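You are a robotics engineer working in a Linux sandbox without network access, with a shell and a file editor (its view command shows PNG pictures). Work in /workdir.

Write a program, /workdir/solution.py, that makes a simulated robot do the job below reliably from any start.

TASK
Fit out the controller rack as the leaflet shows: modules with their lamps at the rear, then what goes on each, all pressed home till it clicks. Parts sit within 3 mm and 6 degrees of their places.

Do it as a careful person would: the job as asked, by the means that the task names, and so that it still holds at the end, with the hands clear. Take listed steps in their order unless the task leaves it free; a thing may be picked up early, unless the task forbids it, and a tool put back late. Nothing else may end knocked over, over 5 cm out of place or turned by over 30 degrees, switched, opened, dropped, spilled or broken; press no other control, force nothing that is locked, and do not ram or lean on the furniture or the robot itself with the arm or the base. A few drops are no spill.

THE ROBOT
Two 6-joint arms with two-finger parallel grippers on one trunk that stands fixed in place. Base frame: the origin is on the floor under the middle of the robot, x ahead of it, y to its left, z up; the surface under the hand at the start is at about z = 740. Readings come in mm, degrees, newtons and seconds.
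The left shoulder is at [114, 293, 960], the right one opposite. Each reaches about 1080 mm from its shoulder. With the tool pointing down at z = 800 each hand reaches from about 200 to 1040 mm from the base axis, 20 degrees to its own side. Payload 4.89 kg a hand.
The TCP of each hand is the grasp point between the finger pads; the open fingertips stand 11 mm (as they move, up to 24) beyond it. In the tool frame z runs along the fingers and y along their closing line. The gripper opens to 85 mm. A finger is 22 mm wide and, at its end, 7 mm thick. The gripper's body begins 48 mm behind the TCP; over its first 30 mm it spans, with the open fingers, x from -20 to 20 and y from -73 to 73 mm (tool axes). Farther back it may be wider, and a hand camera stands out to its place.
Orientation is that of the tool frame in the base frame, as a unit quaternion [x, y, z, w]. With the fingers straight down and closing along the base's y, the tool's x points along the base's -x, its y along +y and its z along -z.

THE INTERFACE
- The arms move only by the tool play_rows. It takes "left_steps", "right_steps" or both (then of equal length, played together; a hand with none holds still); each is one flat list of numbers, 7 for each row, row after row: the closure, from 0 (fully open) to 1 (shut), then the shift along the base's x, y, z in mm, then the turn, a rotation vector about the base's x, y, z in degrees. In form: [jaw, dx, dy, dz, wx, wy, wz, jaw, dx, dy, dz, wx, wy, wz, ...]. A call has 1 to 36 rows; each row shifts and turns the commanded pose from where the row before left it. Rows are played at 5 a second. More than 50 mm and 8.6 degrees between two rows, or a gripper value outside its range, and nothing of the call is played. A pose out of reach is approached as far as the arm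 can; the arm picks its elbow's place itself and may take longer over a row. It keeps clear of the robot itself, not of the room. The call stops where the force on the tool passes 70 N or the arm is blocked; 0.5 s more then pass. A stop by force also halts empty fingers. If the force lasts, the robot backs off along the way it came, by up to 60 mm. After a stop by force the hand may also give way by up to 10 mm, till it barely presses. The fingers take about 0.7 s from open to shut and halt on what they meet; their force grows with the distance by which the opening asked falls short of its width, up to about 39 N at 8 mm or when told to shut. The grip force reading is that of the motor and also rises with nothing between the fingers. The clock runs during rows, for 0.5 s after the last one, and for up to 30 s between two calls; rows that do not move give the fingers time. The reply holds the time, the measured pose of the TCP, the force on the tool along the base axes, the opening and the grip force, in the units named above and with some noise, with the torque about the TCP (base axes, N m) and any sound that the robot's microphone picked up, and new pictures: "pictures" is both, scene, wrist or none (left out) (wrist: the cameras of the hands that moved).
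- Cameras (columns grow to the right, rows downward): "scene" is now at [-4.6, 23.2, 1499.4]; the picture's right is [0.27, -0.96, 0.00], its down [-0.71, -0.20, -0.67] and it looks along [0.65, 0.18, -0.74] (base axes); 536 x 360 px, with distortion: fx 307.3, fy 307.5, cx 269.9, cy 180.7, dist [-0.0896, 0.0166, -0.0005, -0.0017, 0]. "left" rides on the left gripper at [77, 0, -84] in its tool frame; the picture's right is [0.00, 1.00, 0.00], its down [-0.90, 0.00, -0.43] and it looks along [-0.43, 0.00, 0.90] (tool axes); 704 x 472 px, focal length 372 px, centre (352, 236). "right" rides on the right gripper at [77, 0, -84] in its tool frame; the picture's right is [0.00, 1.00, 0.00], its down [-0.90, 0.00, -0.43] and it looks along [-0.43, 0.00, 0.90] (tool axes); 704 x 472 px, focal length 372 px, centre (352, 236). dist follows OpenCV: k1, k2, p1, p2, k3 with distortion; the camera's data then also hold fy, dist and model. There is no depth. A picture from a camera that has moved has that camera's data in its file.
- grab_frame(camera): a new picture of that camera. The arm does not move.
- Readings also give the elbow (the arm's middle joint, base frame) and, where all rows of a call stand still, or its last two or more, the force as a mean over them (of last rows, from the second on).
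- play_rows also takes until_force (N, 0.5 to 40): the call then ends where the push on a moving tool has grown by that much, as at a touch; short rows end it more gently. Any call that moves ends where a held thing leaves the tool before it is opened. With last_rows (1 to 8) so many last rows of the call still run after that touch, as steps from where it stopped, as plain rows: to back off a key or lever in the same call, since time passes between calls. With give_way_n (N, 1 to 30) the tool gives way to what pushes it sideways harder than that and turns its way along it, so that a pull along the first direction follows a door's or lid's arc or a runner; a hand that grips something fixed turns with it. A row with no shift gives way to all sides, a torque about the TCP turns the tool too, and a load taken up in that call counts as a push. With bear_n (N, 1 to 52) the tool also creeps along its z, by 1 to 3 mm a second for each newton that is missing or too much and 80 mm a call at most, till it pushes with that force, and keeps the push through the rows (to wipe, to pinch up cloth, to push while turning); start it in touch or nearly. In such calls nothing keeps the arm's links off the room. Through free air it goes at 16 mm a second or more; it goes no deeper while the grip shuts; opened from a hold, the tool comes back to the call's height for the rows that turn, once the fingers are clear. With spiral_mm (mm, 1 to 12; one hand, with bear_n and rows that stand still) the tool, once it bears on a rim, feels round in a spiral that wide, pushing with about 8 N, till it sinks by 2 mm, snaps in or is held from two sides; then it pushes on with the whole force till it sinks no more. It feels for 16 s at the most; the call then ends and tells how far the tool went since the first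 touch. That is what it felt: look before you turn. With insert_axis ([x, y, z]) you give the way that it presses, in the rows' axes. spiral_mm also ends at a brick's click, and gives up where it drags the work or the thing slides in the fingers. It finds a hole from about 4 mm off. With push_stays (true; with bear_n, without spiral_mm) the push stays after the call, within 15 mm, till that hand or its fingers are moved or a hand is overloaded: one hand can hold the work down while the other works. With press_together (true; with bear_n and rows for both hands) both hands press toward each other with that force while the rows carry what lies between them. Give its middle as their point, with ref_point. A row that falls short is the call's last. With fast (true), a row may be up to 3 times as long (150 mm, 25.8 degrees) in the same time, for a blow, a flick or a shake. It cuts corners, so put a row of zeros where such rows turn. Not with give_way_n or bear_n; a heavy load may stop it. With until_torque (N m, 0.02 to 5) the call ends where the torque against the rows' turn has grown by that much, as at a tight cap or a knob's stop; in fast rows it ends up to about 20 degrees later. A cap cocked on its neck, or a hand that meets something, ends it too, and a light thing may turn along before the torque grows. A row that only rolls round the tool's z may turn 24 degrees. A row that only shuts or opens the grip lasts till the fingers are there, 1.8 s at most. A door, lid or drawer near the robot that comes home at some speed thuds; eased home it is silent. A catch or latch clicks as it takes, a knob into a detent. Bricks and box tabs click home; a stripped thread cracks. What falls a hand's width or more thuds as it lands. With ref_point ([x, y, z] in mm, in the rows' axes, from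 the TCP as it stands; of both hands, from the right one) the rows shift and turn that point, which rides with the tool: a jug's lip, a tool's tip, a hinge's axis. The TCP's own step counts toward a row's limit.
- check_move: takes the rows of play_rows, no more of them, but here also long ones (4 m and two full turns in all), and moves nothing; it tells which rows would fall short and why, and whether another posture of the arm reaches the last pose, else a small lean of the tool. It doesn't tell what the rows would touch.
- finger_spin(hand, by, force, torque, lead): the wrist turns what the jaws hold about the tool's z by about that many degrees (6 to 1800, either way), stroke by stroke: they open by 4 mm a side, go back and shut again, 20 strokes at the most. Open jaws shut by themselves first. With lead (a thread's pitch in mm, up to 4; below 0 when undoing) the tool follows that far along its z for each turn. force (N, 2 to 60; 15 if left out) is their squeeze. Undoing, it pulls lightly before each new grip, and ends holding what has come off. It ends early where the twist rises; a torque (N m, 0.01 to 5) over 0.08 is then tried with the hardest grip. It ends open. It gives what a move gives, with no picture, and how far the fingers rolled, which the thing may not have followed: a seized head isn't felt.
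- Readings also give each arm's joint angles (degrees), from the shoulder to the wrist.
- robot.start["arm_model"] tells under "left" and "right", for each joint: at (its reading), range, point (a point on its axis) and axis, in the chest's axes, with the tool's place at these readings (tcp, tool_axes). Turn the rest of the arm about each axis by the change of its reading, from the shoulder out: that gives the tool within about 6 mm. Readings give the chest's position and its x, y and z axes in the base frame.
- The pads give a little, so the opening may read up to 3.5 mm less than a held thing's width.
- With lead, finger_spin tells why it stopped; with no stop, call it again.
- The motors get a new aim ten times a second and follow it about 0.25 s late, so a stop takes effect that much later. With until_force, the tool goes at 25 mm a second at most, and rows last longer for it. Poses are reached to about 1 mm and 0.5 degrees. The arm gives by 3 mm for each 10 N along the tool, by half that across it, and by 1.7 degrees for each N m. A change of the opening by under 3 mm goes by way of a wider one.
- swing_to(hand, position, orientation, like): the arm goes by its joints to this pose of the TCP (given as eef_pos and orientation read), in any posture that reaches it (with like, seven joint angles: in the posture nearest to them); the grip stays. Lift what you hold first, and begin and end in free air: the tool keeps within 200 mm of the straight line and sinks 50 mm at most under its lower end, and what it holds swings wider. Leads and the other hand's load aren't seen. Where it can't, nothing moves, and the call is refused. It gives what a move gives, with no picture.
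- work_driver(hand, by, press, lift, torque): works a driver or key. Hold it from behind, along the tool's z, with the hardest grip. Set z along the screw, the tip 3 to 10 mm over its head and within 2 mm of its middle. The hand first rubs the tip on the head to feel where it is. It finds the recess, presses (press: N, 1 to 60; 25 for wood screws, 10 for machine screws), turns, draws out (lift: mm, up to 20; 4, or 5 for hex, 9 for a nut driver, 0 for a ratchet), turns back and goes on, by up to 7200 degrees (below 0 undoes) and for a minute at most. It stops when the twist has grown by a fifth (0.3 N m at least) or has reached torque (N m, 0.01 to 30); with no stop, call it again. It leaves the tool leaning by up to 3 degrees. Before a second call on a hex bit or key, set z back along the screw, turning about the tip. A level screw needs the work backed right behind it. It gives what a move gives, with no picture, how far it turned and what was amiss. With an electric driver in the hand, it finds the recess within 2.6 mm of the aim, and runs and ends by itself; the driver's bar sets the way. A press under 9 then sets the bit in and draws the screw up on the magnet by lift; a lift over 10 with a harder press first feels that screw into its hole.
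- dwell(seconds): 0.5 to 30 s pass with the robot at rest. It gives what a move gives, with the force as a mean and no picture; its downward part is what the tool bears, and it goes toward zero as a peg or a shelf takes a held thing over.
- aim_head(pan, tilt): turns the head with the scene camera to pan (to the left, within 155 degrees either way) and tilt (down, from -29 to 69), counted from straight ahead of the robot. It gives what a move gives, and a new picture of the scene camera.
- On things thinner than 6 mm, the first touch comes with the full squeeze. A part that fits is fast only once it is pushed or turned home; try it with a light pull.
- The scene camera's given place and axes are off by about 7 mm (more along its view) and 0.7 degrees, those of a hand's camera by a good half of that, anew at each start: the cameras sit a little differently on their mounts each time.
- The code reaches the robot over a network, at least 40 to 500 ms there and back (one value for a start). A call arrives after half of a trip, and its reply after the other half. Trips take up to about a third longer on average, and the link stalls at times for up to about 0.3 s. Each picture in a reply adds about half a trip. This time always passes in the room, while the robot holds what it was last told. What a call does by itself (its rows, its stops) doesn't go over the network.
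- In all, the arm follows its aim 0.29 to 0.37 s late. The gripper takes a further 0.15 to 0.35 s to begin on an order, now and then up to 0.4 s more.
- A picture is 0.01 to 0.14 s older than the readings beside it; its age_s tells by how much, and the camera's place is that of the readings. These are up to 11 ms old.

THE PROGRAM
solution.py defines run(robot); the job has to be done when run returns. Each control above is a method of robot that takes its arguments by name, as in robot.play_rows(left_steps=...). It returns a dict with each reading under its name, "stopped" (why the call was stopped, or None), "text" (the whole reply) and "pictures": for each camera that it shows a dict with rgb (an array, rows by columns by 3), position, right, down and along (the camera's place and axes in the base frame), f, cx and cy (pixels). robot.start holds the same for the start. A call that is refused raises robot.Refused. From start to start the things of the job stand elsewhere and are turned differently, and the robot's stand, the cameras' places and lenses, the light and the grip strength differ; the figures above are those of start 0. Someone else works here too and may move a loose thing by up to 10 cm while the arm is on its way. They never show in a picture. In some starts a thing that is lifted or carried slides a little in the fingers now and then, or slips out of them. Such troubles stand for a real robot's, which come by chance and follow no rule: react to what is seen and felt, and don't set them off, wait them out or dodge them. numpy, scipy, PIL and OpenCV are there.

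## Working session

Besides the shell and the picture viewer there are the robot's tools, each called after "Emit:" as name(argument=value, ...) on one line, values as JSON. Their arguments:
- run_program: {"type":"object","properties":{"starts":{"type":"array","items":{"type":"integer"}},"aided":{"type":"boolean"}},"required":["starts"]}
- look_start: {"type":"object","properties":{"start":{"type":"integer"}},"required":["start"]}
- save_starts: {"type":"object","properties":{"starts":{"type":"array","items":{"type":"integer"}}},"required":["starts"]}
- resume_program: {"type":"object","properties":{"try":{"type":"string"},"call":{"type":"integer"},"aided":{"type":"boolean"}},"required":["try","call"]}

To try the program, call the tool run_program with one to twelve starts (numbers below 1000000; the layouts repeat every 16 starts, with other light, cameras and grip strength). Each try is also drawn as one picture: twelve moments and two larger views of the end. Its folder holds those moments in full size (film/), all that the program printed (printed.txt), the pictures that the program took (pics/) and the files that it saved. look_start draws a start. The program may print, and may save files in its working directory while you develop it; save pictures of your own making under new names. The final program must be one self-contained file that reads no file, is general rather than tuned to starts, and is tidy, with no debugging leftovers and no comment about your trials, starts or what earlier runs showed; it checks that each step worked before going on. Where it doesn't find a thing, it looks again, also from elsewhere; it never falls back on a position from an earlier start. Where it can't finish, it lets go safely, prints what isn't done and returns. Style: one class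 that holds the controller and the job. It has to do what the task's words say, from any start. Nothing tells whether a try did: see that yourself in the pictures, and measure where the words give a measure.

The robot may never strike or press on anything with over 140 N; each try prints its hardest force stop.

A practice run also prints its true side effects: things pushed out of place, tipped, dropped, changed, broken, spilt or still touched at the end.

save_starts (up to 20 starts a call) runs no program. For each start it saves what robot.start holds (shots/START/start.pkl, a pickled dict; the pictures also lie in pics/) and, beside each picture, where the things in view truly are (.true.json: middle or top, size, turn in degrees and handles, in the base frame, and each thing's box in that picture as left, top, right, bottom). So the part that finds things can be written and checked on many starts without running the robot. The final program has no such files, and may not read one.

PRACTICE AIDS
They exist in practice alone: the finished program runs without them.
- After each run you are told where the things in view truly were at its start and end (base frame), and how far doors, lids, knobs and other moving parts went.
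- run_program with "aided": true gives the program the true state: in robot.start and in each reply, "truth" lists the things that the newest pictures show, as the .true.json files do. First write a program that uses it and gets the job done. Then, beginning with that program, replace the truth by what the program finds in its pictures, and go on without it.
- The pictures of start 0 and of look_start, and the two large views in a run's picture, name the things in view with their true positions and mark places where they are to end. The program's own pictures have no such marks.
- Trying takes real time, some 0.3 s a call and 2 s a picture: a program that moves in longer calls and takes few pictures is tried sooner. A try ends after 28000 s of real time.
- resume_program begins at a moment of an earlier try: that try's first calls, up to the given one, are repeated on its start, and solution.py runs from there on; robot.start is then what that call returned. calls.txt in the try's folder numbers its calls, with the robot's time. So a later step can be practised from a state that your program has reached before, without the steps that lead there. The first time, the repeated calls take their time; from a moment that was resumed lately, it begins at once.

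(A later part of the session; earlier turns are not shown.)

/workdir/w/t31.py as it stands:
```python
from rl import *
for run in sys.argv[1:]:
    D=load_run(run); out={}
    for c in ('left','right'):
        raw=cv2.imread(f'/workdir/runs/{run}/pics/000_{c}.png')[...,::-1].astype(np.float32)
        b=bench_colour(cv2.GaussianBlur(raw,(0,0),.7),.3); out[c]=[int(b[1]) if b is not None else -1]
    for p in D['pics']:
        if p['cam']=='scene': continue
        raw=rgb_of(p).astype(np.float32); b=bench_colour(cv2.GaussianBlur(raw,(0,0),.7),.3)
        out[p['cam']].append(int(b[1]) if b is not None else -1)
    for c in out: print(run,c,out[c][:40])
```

View /workdir/w/ext2.png

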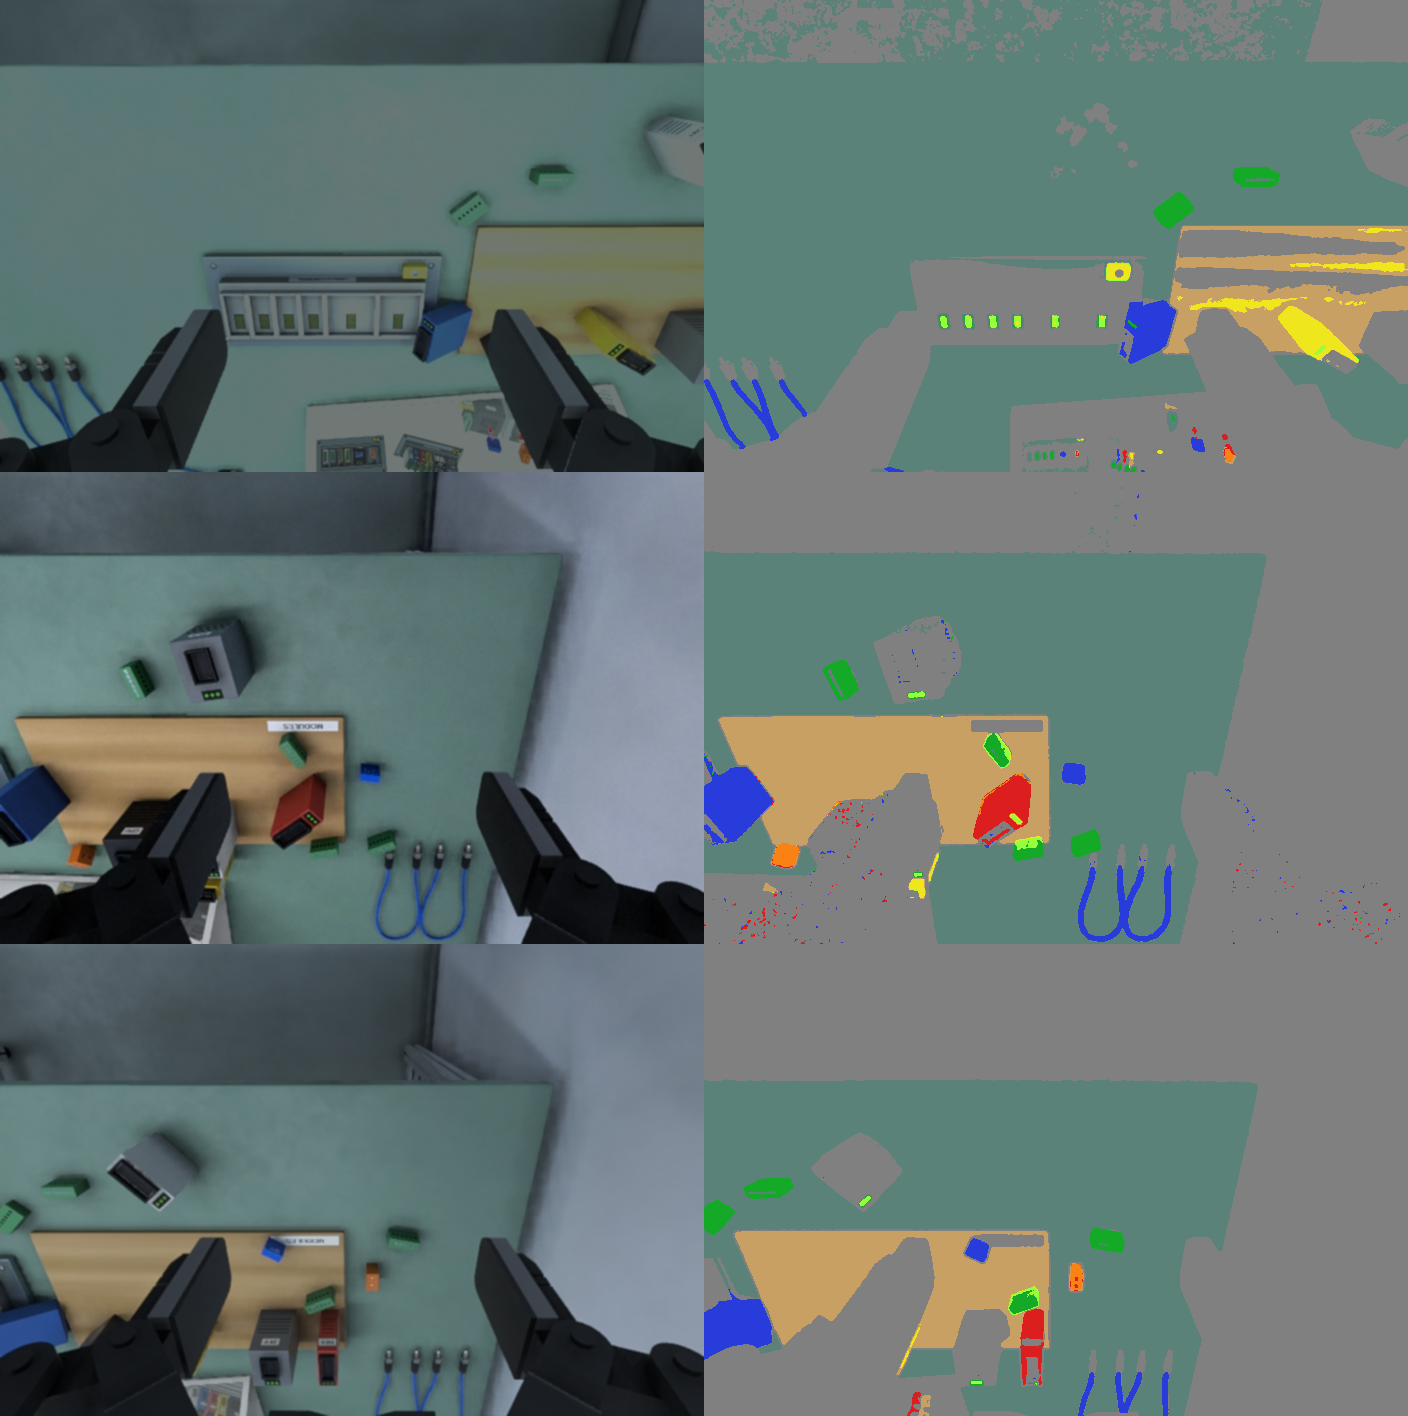

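Emit:
run_program(starts=[241,260,210,223,263,298,288,101])

```text
start 241: the program ran to its end; ended at 1117 s after 569 calls; force stops 0; side effects: none; picture: runs/024_start241/film.png
truly, at the start (base frame, mm): power module middle [783.0, 353.0, 782.0], turned -90.0 degrees; processor module middle [800.0, 145.0, 782.0], turned 40.0 degrees; input module middle [771.0, 247.0, 782.0], turned 149.0 degrees; output module middle [783.0, 416.0, 782.0], turned -90.0 degrees; analogue module middle [771.0, 54.0, 768.0], turned 84.0 degrees; counter module middle [559.0, 259.0, 774.0], turned -50.0 degrees; power connector middle [703.0, 466.0, 751.0], turned 90.0 degrees; memory cartridge middle [659.0, 358.0, 759.0], turned -122.0 degrees; terminal block middle [730.0, 406.0, 759.0], turned 25.0 degrees; terminal block middle [588.0, 148.0, 751.0], turned -179.0 degrees; terminal block middle [652.0, 499.0, 751.0], turned 168.0 degrees; terminal block middle [626.0, 72.0, 746.0], turned -34.0 degrees; controller rack middle [745.0, -85.0, 756.0], turned -90.0 degrees; module board middle [735.0, 260.0, 744.0], turned -90.0 degrees; hose plug middle [848.0, 492.0, 746.0], turned 90.0 degrees; hose plug middle [848.0, 528.0, 746.0], turned -90.0 degrees
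truly, at the end (base frame, mm): power module middle [745.0, 2.0, 798.0], turned -90.0 degrees; processor module middle [745.0, -53.0, 798.0], turned -90.0 degrees; input module middle [745.0, -97.0, 798.0], turned -90.0 degrees; output module middle [745.0, -126.0, 798.0], turned -90.0 degrees; analogue module middle [745.0, -154.0, 798.0], turned -90.0 degrees; counter module middle [745.0, -183.0, 798.0], turned -90.0 degrees; power connector middle [740.0, 2.0, 837.0], turned -90.0 degrees; memory cartridge middle [740.0, -53.0, 837.0], turned -90.0 degrees; terminal block middle [740.0, -126.0, 837.0], turned -90.0 degrees; terminal block middle [740.0, -183.0, 837.0], turned -90.0 degrees; terminal block middle [740.0, -154.0, 837.0], turned 90.0 degrees; terminal block middle [740.0, -97.0, 837.0], turned 90.0 degrees
cpu 240 pics 127 rss 289

start 260: the program ran to its end; ended at 1009 s after 450 calls; force stops 0; side effects: none; picture: runs/024_start260/film.png
truly, at the start (base frame, mm): power module middle [523.0, 369.0, 774.0], turned -82.0 degrees; processor module middle [732.0, 260.0, 782.0], turned -90.0 degrees; input module middle [793.0, 311.0, 774.0], turned 175.0 degrees; output module middle [691.0, 436.0, 782.0], turned 40.0 degrees; analogue module middle [682.0, 144.0, 782.0], turned 105.0 degrees; counter module middle [733.0, 340.0, 782.0], turned -90.0 degrees; power connector middle [786.0, 153.0, 755.0], turned -76.0 degrees; memory cartridge middle [664.0, 513.0, 751.0], turned -99.0 degrees; terminal block middle [550.0, 280.0, 751.0], turned -78.0 degrees; terminal block middle [770.0, 459.0, 759.0], turned 12.0 degrees; terminal block middle [770.0, 530.0, 751.0], turned -154.0 degrees; terminal block middle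 [628.0, 431.0, 759.0], turned 121.0 degrees; controller rack middle [695.0, -35.0, 756.0], turned -90.0 degrees; module board middle [685.0, 310.0, 744.0], turned -90.0 degrees; hose plug middle [798.0, 542.0, 746.0], turned 90.0 degrees; hose plug middle [798.0, 578.0, 746.0], turned -90.0 degrees
truly, at the end (base frame, mm): power module middle [695.0, 52.0, 798.0], turned -90.0 degrees; processor module middle [695.0, -3.0, 798.0], turned -90.0 degrees; input module middle [695.0, -47.0, 798.0], turned -90.0 degrees; output module middle [695.0, -75.0, 798.0], turned -90.0 degrees; analogue module middle [695.0, -104.0, 798.0], turned -90.0 degrees; counter module middle [695.0, -133.0, 798.0], turned -90.0 degrees; power connector middle [690.0, 52.0, 837.0], turned -90.0 degrees; memory cartridge middle [690.0, -2.0, 837.0], turned -89.0 degrees; terminal block middle [690.0, -104.0, 837.0], turned -90.0 degrees; terminal block middle [690.0, -75.0, 837.0], turned 90.0 degrees; terminal block middle [689.0, -47.0, 837.0], turned 90.0 degrees; terminal block middle [690.0, -134.0, 837.0], turned -90.0 degrees
cpu 231 pics 113 rss 288

start 210: the program ran to its end; ended at 1097 s after 554 calls; force stops 0; side effects: none; picture: runs/024_start210/film.png
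truly, at the start (base frame, mm): power module middle [866.0, 359.0, 774.0], turned 146.0 degrees; processor module middle [733.0, 121.0, 782.0], turned -90.0 degrees; input module middle [774.0, 195.0, 782.0], turned -105.0 degrees; output module middle [660.0, 447.0, 751.0], turned 96.0 degrees; analogue module middle [733.0, 54.0, 782.0], turned -90.0 degrees; counter module middle [916.0, 271.0, 774.0], turned 107.0 degrees; power connector middle [656.0, 513.0, 751.0], turned -127.0 degrees; terminal block middle [556.0, -7.0, 751.0], turned -100.0 degrees; terminal block middle [521.0, 287.0, 751.0], turned -40.0 degrees; terminal block middle [577.0, 162.0, 751.0], turned 24.0 degrees; terminal block middle [622.0, 186.0, 759.0], turned 85.0 degrees; controller rack middle [695.0, -135.0, 756.0], turned -90.0 degrees; module board middle [685.0, 210.0, 744.0], turned -90.0 degrees
truly, at the end (base frame, mm): power module middle [695.0, -48.0, 798.0], turned -90.0 degrees; processor module middle [695.0, -103.0, 798.0], turned -90.0 degrees; input module middle [695.0, -147.0, 798.0], turned -90.0 degrees; output module middle [695.0, -175.0, 798.0], turned -90.0 degrees; analogue module middle [695.0, -204.0, 798.0], turned -90.0 degrees; counter module middle [695.0, -233.0, 798.0], turned -90.0 degrees; power connector middle [690.0, -49.0, 837.0], turned 90.0 degrees; memory cartridge middle [690.0, -102.0, 838.0], turned -90.0 degrees; terminal block middle [690.0, -233.0, 837.0], turned 90.0 degrees; terminal block middle [690.0, -147.0, 837.0], turned -90.0 degrees; terminal block middle [690.0, -204.0, 837.0], turned -90.0 degrees; terminal block middle [690.0, -175.0, 837.0], turned 90.0 degrees
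cpu 268 pics 140 rss 289

start 223: the program ran to its end; ended at 1010 s after 512 calls; force stops 0; side effects: none; picture: runs/024_start223/film.png
truly, at the start (base frame, mm): power module middle [643.0, 368.0, 782.0], turned 157.0 degrees; processor module middle [733.0, 171.0, 782.0], turned -90.0 degrees; input module middle [703.0, 290.0, 782.0], turned -122.0 degrees; output module middle [700.0, 513.0, 774.0], turned -116.0 degrees; analogue module middle [756.0, 93.0, 782.0], turned 120.0 degrees; counter module middle [878.0, 334.0, 774.0], turned 123.0 degrees; power connector middle [571.0, 280.0, 747.0], turned 104.0 degrees; memory cartridge middle [945.0, 374.0, 751.0], turned 57.0 degrees; terminal block middle [596.0, 506.0, 751.0], turned 84.0 degrees; terminal block middle [484.0, 188.0, 751.0], turned -119.0 degrees; terminal block middle [672.0, 86.0, 759.0], turned 13.0 degrees; terminal block middle [557.0, 191.0, 751.0], turned -141.0 degrees; controller rack middle [695.0, -85.0, 756.0], turned -90.0 degrees; module board middle [685.0, 260.0, 744.0], turned -90.0 degrees; controller leaflet middle [934.0, 76.0, 873.0], turned -89.0 degrees
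truly, at the end (base frame, mm): power module middle [695.0, 2.0, 798.0], turned -90.0 degrees; processor module middle [695.0, -53.0, 798.0], turned -90.0 degrees; input module middle [695.0, -97.0, 798.0], turned -90.0 degrees; output module middle [695.0, -126.0, 798.0], turned -90.0 degrees; analogue module middle [695.0, -155.0, 798.0], turned -90.0 degrees; counter module middle [695.0, -183.0, 798.0], turned -90.0 degrees; power connector middle [690.0, 2.0, 837.0], turned -90.0 degrees; memory cartridge middle [690.0, -53.0, 837.0], turned 90.0 degrees; terminal block middle [690.0, -97.0, 837.0], turned -89.0 degrees; terminal block middle [690.0, -155.0, 837.0], turned 90.0 degrees; terminal block middle [690.0, -183.0, 837.0], turned -90.0 degrees; terminal block middle [690.0, -126.0, 837.0], turned -90.0 degrees
cpu 238 pics 130 rss 289

start 263: the program ran to its end; ended at 1142 s after 546 calls; force stops 0; side effects: none; picture: runs/024_start263/film.png
truly, at the start (base frame, mm): power module middle [842.0, 270.0, 774.0], turned -179.0 degrees; processor module middle [589.0, 117.0, 782.0], turned 12.0 degrees; input module middle [760.0, 160.0, 751.0], turned 150.0 degrees; output module middle [690.0, 325.0, 782.0], turned 71.0 degrees; analogue module middle [683.0, 54.0, 782.0], turned -90.0 degrees; counter module middle [683.0, 240.0, 782.0], turned -90.0 degrees; power connector middle [536.0, -59.0, 751.0], turned 84.0 degrees; memory cartridge middle [740.0, 357.0, 745.0], turned -122.0 degrees; terminal block middle [674.0, 153.0, 759.0], turned -139.0 degrees; terminal block middle [444.0, 57.0, 751.0], turned -54.0 degrees; terminal block middle [516.0, 281.0, 751.0], turned -137.0 degrees; terminal block middle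 [546.0, 180.0, 759.0], turned -134.0 degrees; controller rack middle [645.0, -135.0, 756.0], turned -90.0 degrees; controller leaflet middle [880.0, -12.0, 873.0], turned -95.0 degrees; module board middle [635.0, 210.0, 744.0], turned -90.0 degrees; hose plug middle [748.0, 442.0, 746.0], turned 90.0 degrees
truly, at the end (base frame, mm): power module middle [645.0, -48.0, 798.0], turned -90.0 degrees; processor module middle [645.0, -103.0, 798.0], turned -90.0 degrees; input module middle [645.0, -147.0, 798.0], turned -90.0 degrees; output module middle [645.0, -176.0, 798.0], turned -91.0 degrees; analogue module middle [645.0, -204.0, 798.0], turned -90.0 degrees; counter module middle [645.0, -233.0, 798.0], turned -90.0 degrees; power connector middle [640.0, -48.0, 837.0], turned 90.0 degrees; memory cartridge middle [640.0, -103.0, 837.0], turned 90.0 degrees; terminal block middle [640.0, -177.0, 838.0], turned 90.0 degrees; terminal block middle [640.0, -233.0, 837.0], turned -90.0 degrees; terminal block middle [640.0, -147.0, 837.0], turned -90.0 degrees; terminal block middle [640.0, -204.0, 837.0], turned -90.0 degrees
cpu 287 pics 141 rss 289

start 298: the program ran to its end; ended at 942 s after 434 calls; force stops 0; side effects: none; picture: runs/024_start298/film.png
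truly, at the start (base frame, mm): power module middle [701.0, 288.0, 782.0], turned 76.0 degrees; processor module middle [714.0, 119.0, 782.0], turned -17.0 degrees; input module middle [683.0, 188.0, 782.0], turned -90.0 degrees; output module middle [785.0, 348.0, 774.0], turned -128.0 degrees; analogue module middle [621.0, 70.0, 782.0], turned -141.0 degrees; counter module middle [804.0, 223.0, 774.0], turned -82.0 degrees; power connector middle [710.0, 59.0, 759.0], turned -118.0 degrees; memory cartridge middle [617.0, 345.0, 759.0], turned 11.0 degrees; terminal block middle [534.0, 325.0, 756.0], turned -68.0 degrees; terminal block middle [494.0, 111.0, 751.0], turned -104.0 degrees; terminal block middle [531.0, 156.0, 755.0], turned 112.0 degrees; terminal block middle [546.0, 207.0, 759.0], turned 38.0 degrees; hose plug middle [748.0, 442.0, 746.0], turned 90.0 degrees; hose plug middle [748.0, 478.0, 746.0], turned -90.0 degrees; hose plug middle [748.0, 507.0, 746.0], turned 90.0 degrees; hose plug middle [748.0, 543.0, 746.0], turned -90.0 degrees
truly, at the end (base frame, mm): power module middle [645.0, -48.0, 798.0], turned -90.0 degrees; processor module middle [645.0, -103.0, 798.0], turned -90.0 degrees; input module middle [645.0, -147.0, 798.0], turned -90.0 degrees; output module middle [645.0, -175.0, 798.0], turned -89.0 degrees; analogue module middle [645.0, -204.0, 798.0], turned -90.0 degrees; counter module middle [645.0, -233.0, 798.0], turned -90.0 degrees; power connector middle [639.0, -48.0, 837.0], turned 90.0 degrees; memory cartridge middle [640.0, -103.0, 837.0], turned 90.0 degrees; terminal block middle [640.0, -147.0, 837.0], turned 90.0 degrees; terminal block middle [640.0, -233.0, 837.0], turned 90.0 degrees; terminal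 block middle [640.0, -205.0, 837.0], turned 91.0 degrees; terminal block middle [639.0, -175.0, 838.0], turned 91.0 degrees
cpu 189 pics 107 rss 289

start 288: the program ran to its end; ended at 1053 s after 502 calls; force stops 0; side effects: none; picture: runs/024_start288/film.png
truly, at the start (base frame, mm): power module middle [619.0, 304.0, 782.0], turned -132.0 degrees; processor module middle [645.0, 124.0, 782.0], turned 144.0 degrees; input module middle [633.0, 188.0, 782.0], turned -90.0 degrees; output module middle [535.0, 369.0, 782.0], turned -21.0 degrees; analogue module middle [598.0, 36.0, 782.0], turned 108.0 degrees; counter module middle [778.0, 242.0, 774.0], turned 47.0 degrees; power connector middle [505.0, 131.0, 759.0], turned -47.0 degrees; memory cartridge middle [688.0, 1.0, 751.0], turned 148.0 degrees; terminal block middle [682.0, 416.0, 746.0], turned 88.0 degrees; terminal block middle [572.0, 199.0, 759.0], turned -54.0 degrees; terminal block middle [715.0, 206.0, 751.0], turned -42.0 degrees; terminal block middle [425.0, 389.0, 751.0], turned 104.0 degrees; controller rack middle [595.0, -135.0, 756.0], turned -90.0 degrees; controller leaflet middle [843.0, -40.0, 873.0], turned -91.0 degrees; module board middle [585.0, 210.0, 744.0], turned -90.0 degrees; hose plug middle [698.0, 442.0, 746.0], turned 90.0 degrees
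truly, at the end (base frame, mm): power module middle [595.0, -48.0, 798.0], turned -90.0 degrees; processor module middle [595.0, -103.0, 798.0], turned -90.0 degrees; input module middle [595.0, -147.0, 798.0], turned -90.0 degrees; output module middle [595.0, -175.0, 798.0], turned -90.0 degrees; analogue module middle [595.0, -205.0, 798.0], turned -90.0 degrees; counter module middle [595.0, -233.0, 798.0], turned -90.0 degrees; power connector middle [590.0, -48.0, 837.0], turned 90.0 degrees; memory cartridge middle [590.0, -103.0, 837.0], turned 90.0 degrees; terminal block middle [590.0, -147.0, 837.0], turned 91.0 degrees; terminal block middle [590.0, -233.0, 837.0], turned -90.0 degrees; terminal block middle [590.0, -205.0, 837.0], turned 90.0 degrees; terminal block middle [590.0, -175.0, 837.0], turned -90.0 degrees
cpu 233 pics 126 rss 289

start 101: the program ran to its end; ended at 996 s after 498 calls; force stops 0; side effects: none; picture: runs/024_start101/film.png
truly, at the start (base frame, mm): power module middle [583.0, 303.0, 782.0], turned -90.0 degrees; processor module middle [617.0, 111.0, 782.0], turned 175.0 degrees; input module middle [694.0, 242.0, 774.0], turned 54.0 degrees; output module middle [697.0, 352.0, 774.0], turned -68.0 degrees; analogue module middle [564.0, 68.0, 782.0], turned 180.0 degrees; counter module middle [510.0, 283.0, 782.0], turned 118.0 degrees; power connector middle [458.0, 469.0, 751.0], turned 126.0 degrees; memory cartridge middle [451.0, 2.0, 751.0], turned 34.0 degrees; terminal block middle [596.0, 370.0, 759.0], turned 159.0 degrees; terminal block middle [371.0, 225.0, 751.0], turned -86.0 degrees; terminal block middle [452.0, 403.0, 746.0], turned -173.0 degrees; terminal block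 middle [430.0, -38.0, 751.0], turned 99.0 degrees; controller rack middle [545.0, -135.0, 756.0], turned -90.0 degrees; controller leaflet middle [794.0, -22.0, 873.0], turned -87.0 degrees; module board middle [535.0, 210.0, 744.0], turned -90.0 degrees; hose plug middle [648.0, 442.0, 746.0], turned 90.0 degrees
truly, at the end (base frame, mm): power module middle [545.0, -48.0, 798.0], turned -90.0 degrees; processor module middle [545.0, -103.0, 798.0], turned -90.0 degrees; input module middle [545.0, -147.0, 799.0], turned -90.0 degrees; output module middle [545.0, -176.0, 798.0], turned -90.0 degrees; analogue module middle [545.0, -204.0, 798.0], turned -90.0 degrees; counter module middle [545.0, -233.0, 798.0], turned -90.0 degrees; power connector middle [540.0, -48.0, 837.0], turned -90.0 degrees; memory cartridge middle [540.0, -103.0, 837.0], turned -90.0 degrees; terminal block middle [540.0, -234.0, 837.0], turned -89.0 degrees; terminal block middle [540.0, -176.0, 837.0], turned -90.0 degrees; terminal block middle [540.0, -147.0, 838.0], turned 90.0 degrees; terminal block middle [540.0, -205.0, 837.0], turned 90.0 degrees; hose plug middle [648.0, -472.0, 746.0], turned -90.0 degrees; hose plug middle [648.0, -508.0, 746.0], turned 90.0 degrees; module board middle [535.0, 210.0, 744.0], turned -90.0 degrees; hose plug middle [648.0, -537.0, 746.0], turned -90.0 degrees
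cpu 237 pics 129 rss 290
```

```bash
cd /workdir && for s in 241 260 210 223 263 298 288 101; do echo "== $s"; grep -E "calib|LOST|FAILED|NO VIEW|PRESS_ON|thud|pop|False|NONE|surveyed" runs/024_start$s/trace.txt | cut -c1-190; done; python w/t31.py 024_start241 024_start260
```

```text
== 241
  49.7 c16 p8 calib right True 6 [744.5, -85.2, 739.1] -90.06 [-1.1, -2.0, 0.6, -0.0, -0.2, 0.1, 1.0]
  75.4 c30 p14 calib left True 6 [744.0, -85.1, 739.0] -89.90 [0.1, 1.5, -7.0, 0.4, -0.2, -0.1, 0.1]
  98.2 c47 p22 surveyed t 53 []
 865.6 c438 p102 PRESS_ON terminal block True
 882.9 c453 p102 PRESS_ON terminal block True
1041.2 c534 p118 PRESS_ON terminal block True
== 260
  56.1 c16 p8 calib right True 6 [694.5, -35.4, 738.7] -89.94 [0.2, -1.8, 3.0, 0.2, 0.2, -0.2, 0.9]
  89.4 c30 p14 calib left True 6 [694.1, -35.0, 740.1] -90.01 [-0.6, -1.6, -7.8, -0.2, 0.1, 0.2, 2.3]
 118.4 c47 p22 surveyed t 84 []
 782.1 c348 p89    ! {} the held thing left the tool; the comman ['heard: thud'] [665.9, 104.1, 911.3] [1.2, 0.8, -1.1] 0.0
 782.1 c348 p89   TRAVEL FAILED left [689.0, -134.0, 896.0] [23.1, -237.8, -14.9, -0.3, -0.3, -13.1]
 782.1 c348 p89 LOST terminal block [666.0, 104.0, 911.0]
 782.1 c348 p89 transfer terminal block False 
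 795.6 c355 p92 surveyed t 3 []
 877.2 c389 p99   TRAVEL FAILED left [627.0, 510.0, 851.0] [-6.6, 0.2, -5.2, 0.2, -0.4, 0.3]
== 210
  48.5 c16 p8 calib right True 6 [694.7, -135.2, 738.7] -90.00 [-4.0, -2.2, 4.2, -0.3, 0.4, -0.3, 1.6]
  75.6 c29 p14 calib left True 6 [694.3, -135.6, 739.7] -90.02 [0.4, -1.5, 3.2, -0.1, 0.2, 0.0, 1.2]
  97.6 c46 p22 surveyed t 53 []
== 223
  50.7 c16 p8 calib right True 6 [694.8, -85.0, 738.8] -89.99 [0.7, -1.4, -6.3, -0.3, 0.2, -0.1, 1.0]
  75.6 c29 p14 calib left True 6 [695.0, -84.7, 740.4] -90.01 [1.6, 3.6, -5.1, -0.1, 0.1, -0.0, 1.6]
  97.0 c45 p22 surveyed t 54 []
 516.8 c276 p69 PRESS_ON counter module True
 553.6 c294 p75   TRAVEL FAILED left [690.0, -97.0, 898.0] [37.7, -247.6, 31.5, -10.8, 12.4, 75.8]
 553.6 c294 p75 LOST terminal block [652.0, 151.0, 867.0]
 553.6 c294 p75 transfer terminal block False 
 566.8 c301 p78 surveyed t 3 []
== 263
  52.1 c16 p8 calib right True 6 [644.8, -134.9, 739.5] -90.04 [-2.6, -0.8, -7.2, -0.1, -0.3, -0.1, 0.7]
  78.7 c29 p14 calib left True 6 [645.2, -134.6, 740.4] -90.07 [1.9, 2.4, -0.6, 0.1, -0.2, 0.1, 0.1]
 101.4 c45 p22 surveyed t 81 []
 626.5 c302 p79   TRAVEL FAILED left [640.0, -146.0, 901.0] [82.6, -282.0, 34.3, -0.5, -0.2, 31.1]
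 626.5 c302 p79 LOST terminal block [557.0, 136.0, 866.0]
 626.5 c302 p79 transfer terminal block False 
 640.9 c309 p82 surveyed t 3 []
 838.4 c405 p107   TRAVEL FAILED left [640.0, -232.0, 897.0] [196.3, -289.1, 101.2, -0.1, -0.1, 143.5]
 838.4 c405 p107 LOST terminal block [444.0, 57.0, 796.0]
 839.9 c406 p107 transfer terminal block False 
 854.7 c413 p110 surveyed t 3 []
== 298
  55.4 c17 p8 calib right True 6 [645.1, -134.8, 739.4] -89.98 [2.7, -1.9, -6.3, -0.1, 0.0, 0.3, 0.6]
  85.6 c31 p14 calib left True 6 [645.5, -134.7, 740.2] -90.11 [-2.6, -1.5, 0.1, 0.0, 0.1, 0.2, 0.2]
 116.2 c50 p22 surveyed t 52 []
== 288
  51.9 c16 p8 calib right True 6 [595.2, -135.1, 739.1] -89.93 [-2.6, 2.1, 5.9, 0.3, 0.3, 0.3, -0.6]
  80.5 c29 p14 calib left True 6 [595.7, -135.2, 740.3] -89.86 [-0.7, -0.4, 4.1, -0.1, 0.3, 0.3, -0.5]
 105.6 c46 p22 surveyed t 51 []
 541.0 c260 p68 LOST terminal block [446.0, -23.0, 787.0]
 542.0 c261 p68 transfer terminal block False 
 557.3 c269 p71 surveyed t 3 []
 602.4 c285 p75 LOST terminal block [445.0, -19.0, 784.0]
 603.5 c286 p75 transfer terminal block False 
 619.4 c294 p78 surveyed t 4 []
== 101
  50.1 c16 p8 calib right True 6 [544.8, -134.9, 739.3] -89.99 [1.7, -0.1, 5.6, -0.1, -0.0, 0.2, 0.1]
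  75.5 c29 p14 calib left True 6 [544.9, -134.4, 740.5] -89.94 [1.5, 1.8, 4.8, -0.0, 0.3, -0.1, 0.1]
  96.7 c45 p22 surveyed t 50 []
 536.4 c270 p73   TRAVEL FAILED right [375.0, -113.0, 786.0] [-2.0, 14.2, -26.1, -34.9, -13.6, -6.1]
 536.4 c270 p73 LOST terminal block [377.0, -127.0, 812.0]
 537.9 c271 p73 transfer terminal block False 
 554.8 c279 p76 surveyed t 3 []
024_start241 left [152, 138, 149, 148, 154, 141, 160, 155, 156, 137, 122, 118, 119, 144, 136, 132, 140, 131, 145, 133, 149, 155, 126, 130, 121, 138, 143, 156, 161, 137, 138, 146, 133, 143, 143, 153, 129, 148, 137, 134]
024_start241 right [254, 252, 240, 232, 234, 212, 238, 233, 212, 211, 225, 246, 233, 224, 218, 244, 244, 224, 224, 225, 233, 241, 224, 231, 220]
024_start260 left [55, 63, 58, 63, 56, 53, 65, 58, 56, 54, 50, 52, 47, 51, 45, 55, 52, 50, 51, 55, 64, 63, 51, 56, 51, 51, 53, 58, 60, 53, 51, 47, 45, 54, 59, 54, 49, 55, 51, 49]
024_start260 right [117, 128, 131, 129, 128, 106, 125, 117]
```

View /workdir/runs/024_start241/film.png

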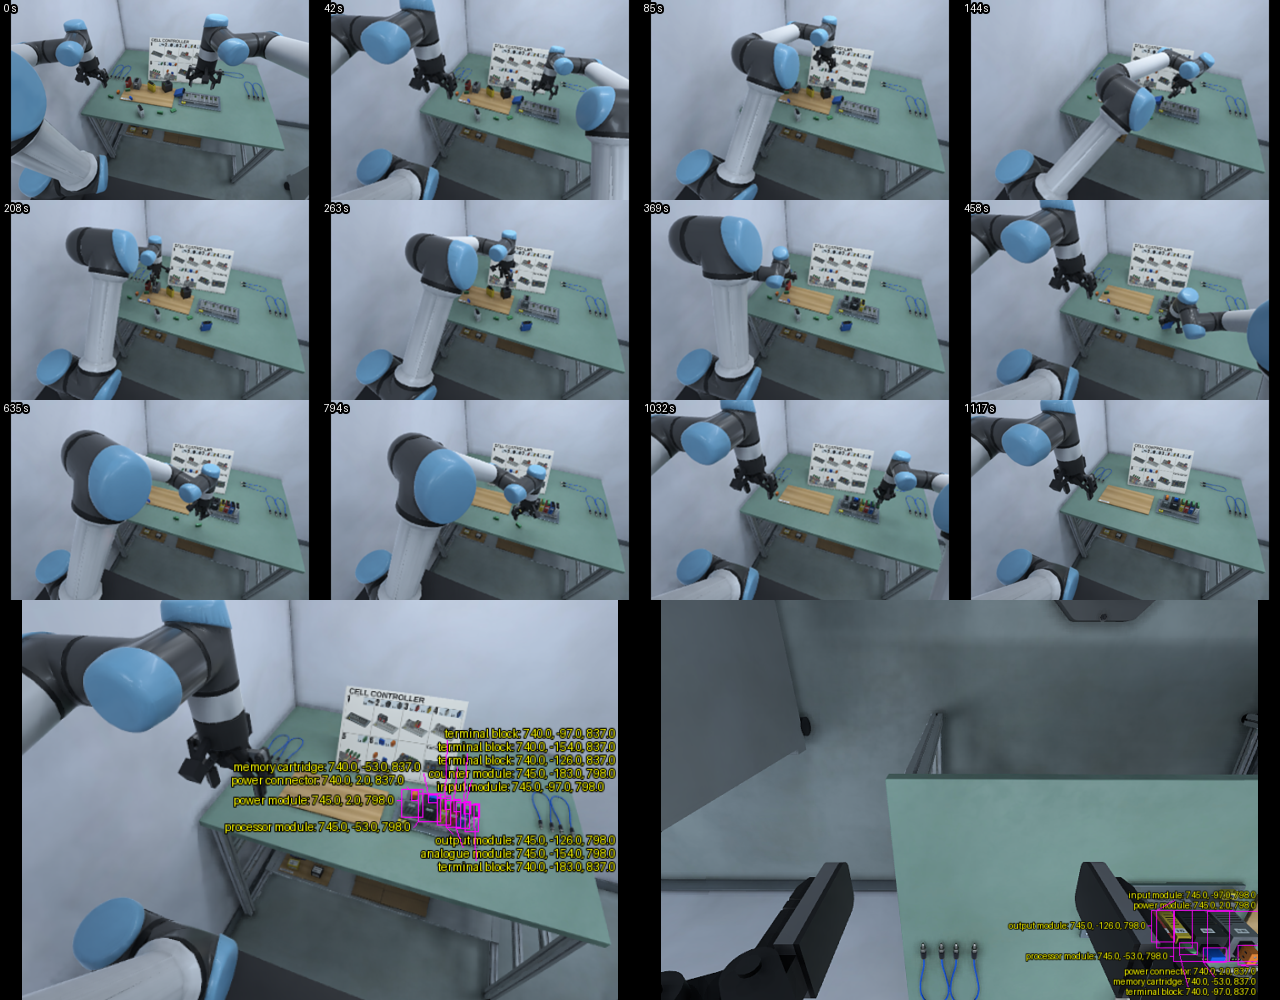

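```bash
cd /workdir && for x in "260 770 800" "223 540 570" "263 610 645" "263 825 858" "288 525 640" "101 520 560"; do set -- $x; echo "== $1"; awk -v a=$2 -v b=$3 '$1>=a && $1<=b' runs/024_start$1/trace.txt | grep -v "shift" | cut -c1-230; done
```

```text
== 260
 776.0 c346 p89   pick True w 33.7 gf 27.7 ([-1.0, 0.0, -0.0, 0.0, -0.2, 0.0], 'terminal block [627.0, 431.0, 759.0] yaw -59 tilt 0')
 782.1 c348 p89    ! {} the held thing left the tool; the comman ['heard: thud'] [665.9, 104.1, 911.3] [1.2, 0.8, -1.1] 0.0
 782.1 c348 p89   TRAVEL FAILED left [689.0, -134.0, 896.0] [23.1, -237.8, -14.9, -0.3, -0.3, -13.1]
 782.1 c348 p89 LOST terminal block [666.0, 104.0, 911.0]
 782.1 c348 p89 transfer terminal block False 
 795.6 c355 p92   fit terminal block [646.0, 266.0, 759.0] yaw -68 tilt 0 q 0.85 ev 1.09
 795.6 c355 p92 surveyed t 3 []
== 223
 542.1 c289 p74   confirm True terminal block [596.0, 506.0, 751.0] yaw 84 tilt 0 sup 0.91
 547.6 c292 p75   pick True w 34.0 gf 24.8 ([-0.6, 0.0, -0.5, 0.0, -0.2, 0.0], 'terminal block [596.0, 506.0, 751.0] yaw 84 tilt 0')
 553.6 c294 p75    ! {} the held thing left the tool; the comman [] [652.2, 150.6, 866.9] [0.5, 0.5, 0.3] 0.2
 553.6 c294 p75   TRAVEL FAILED left [690.0, -97.0, 898.0] [37.7, -247.6, 31.5, -10.8, 12.4, 75.8]
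 553.6 c294 p75 LOST terminal block [652.0, 151.0, 867.0]
 553.6 c294 p75 transfer terminal block False 
 566.8 c301 p78   fit terminal block [729.0, 263.0, 754.0] yaw -70 tilt 90 q 0.96 ev 1.06
 566.8 c301 p78 surveyed t 3 []
== 263
 616.1 c297 p78   confirm True terminal block [516.0, 281.0, 751.0] yaw -137 tilt 0 sup 0.94
 622.2 c300 p79   pick True w 11.9 gf 19.7 ([0.1, 0.0, -0.1, 0.0, 0.2, 0.0], 'terminal block [516.0, 281.0, 751.0] yaw -137 tilt 0')
 626.5 c302 p79    ! {} the held thing left the tool; the comman [] [557.2, 135.9, 866.5] [-0.8, 0.4, -0.3] 0.1
 626.5 c302 p79   TRAVEL FAILED left [640.0, -146.0, 901.0] [82.6, -282.0, 34.3, -0.5, -0.2, 31.1]
 626.5 c302 p79 LOST terminal block [557.0, 136.0, 866.0]
 626.5 c302 p79 transfer terminal block False 
 640.9 c309 p82   fit terminal block [514.0, 283.0, 751.0] yaw 42 tilt 0 q 0.96 ev 0.68
 640.9 c309 p82 surveyed t 3 []
== 263
 829.4 c400 p106   confirm True terminal block [444.0, 57.0, 751.0] yaw 126 tilt 0 sup 0.94
 835.6 c403 p107   pick True w 34.3 gf 19.5 ([0.7, 0.0, 0.3, 0.0, -0.1, 0.0], 'terminal block [444.0, 57.0, 751.0] yaw 126 tilt 0')
 838.4 c405 p107    ! {} the held thing left the tool; the comman [] [443.6, 57.1, 795.8] [-0.8, 0.5, 0.8] 0.0
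 838.4 c405 p107   TRAVEL FAILED left [640.0, -232.0, 897.0] [196.3, -289.1, 101.2, -0.1, -0.1, 143.5]
 838.4 c405 p107 LOST terminal block [444.0, 57.0, 796.0]
 839.9 c406 p107 transfer terminal block False 
 854.7 c413 p110   fit terminal block [444.0, 59.0, 751.0] yaw 126 tilt 0 q 0.97 ev 1.06
 854.7 c413 p110 surveyed t 3 []
== 288
 526.5 c254 p67   confirm True terminal block [682.0, 416.0, 746.0] yaw 120 tilt 90 sup 0.94
 533.8 c258 p68   pick True w 33.8 gf 30.8 ([0.2, 0.0, 1.0, 0.0, 0.3, 0.0], 'terminal block [683.0, 416.0, 746.0] yaw 25 tilt 90')
 541.0 c260 p68 LOST terminal block [446.0, -23.0, 787.0]
 542.0 c261 p68    ! {} the held thing left the tool; the comman [] [446.5, -22.8, 787.2] [0.2, -0.7, -0.4] 0.3
 542.0 c261 p68 transfer terminal block False 
 557.3 c269 p71   fit terminal block [477.0, 31.0, 746.0] yaw -166 tilt 90 q 0.93 ev 1.63
 557.3 c269 p71 surveyed t 3 []
 566.9 c273 p73   fit terminal block [477.0, 31.0, 746.0] yaw 21 tilt 90 q 0.95 ev 2.26
 566.9 c273 p73 plan t 6.8 terminal block left bench cost 10.0 w 34 open 50 rel 44 askew 60 tilt 30/60 at [2.0, 0.0, 1.0] target [433.0, -40.0, 751.0]
 581.9 c276 p74   confirm True terminal block [477.0, 31.0, 746.0] yaw -111 tilt 90 sup 0.94
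 591.2 c282 p75   pick True w 34.2 gf 30.3 ([0.1, 0.0, -0.9, 0.0, -0.1, 0.0], 'terminal block [477.0, 32.0, 746.0] yaw -83 tilt 90')
 602.4 c285 p75 LOST terminal block [445.0, -19.0, 784.0]
 603.5 c286 p75    ! {} the held thing left the tool; the comman [] [444.8, -18.7, 784.9] [-0.2, 0.0, -0.3] 0.0
 603.5 c286 p75 transfer terminal block False 
 619.4 c294 p78   fit terminal block [441.0, -33.0, 746.0] yaw -138 tilt 90 q 0.94 ev 1.75
 619.4 c294 p78 surveyed t 4 []
 628.2 c298 p80   fit terminal block [441.0, -32.0, 746.0] yaw -129 tilt 90 q 0.96 ev 2.21
 628.2 c298 p80 plan t 8.3 terminal block left bench cost 10.0 w 34 open 50 rel 44 askew 30 tilt 60/30 at [6.0, 0.0, -2.0] target [433.0, -40.0, 751.0]
== 101
 525.2 c264 p72   confirm True terminal block [375.0, -135.0, 745.0] yaw -126 tilt 90 sup 0.94
 532.0 c268 p73   pick True w 33.9 gf 22.0 ([0.4, 0.0, -0.6, 0.0, 0.0, 0.0], 'terminal block [375.0, -135.0, 745.0] yaw 30 tilt 90')
 536.4 c270 p73    ! {} the held thing left the tool; the comman [] [376.9, -127.0, 811.8] [-0.8, -1.0, 0.7] 0.1
 536.4 c270 p73   TRAVEL FAILED right [375.0, -113.0, 786.0] [-2.0, 14.2, -26.1, -34.9, -13.6, -6.1]
 536.4 c270 p73 LOST terminal block [377.0, -127.0, 812.0]
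 537.9 c271 p73 transfer terminal block False 
 554.8 c279 p76   fit terminal block [363.0, -158.0, 747.0] yaw -152 tilt 90 q 0.87 ev 1.47
 554.8 c279 p76 surveyed t 3 []
```

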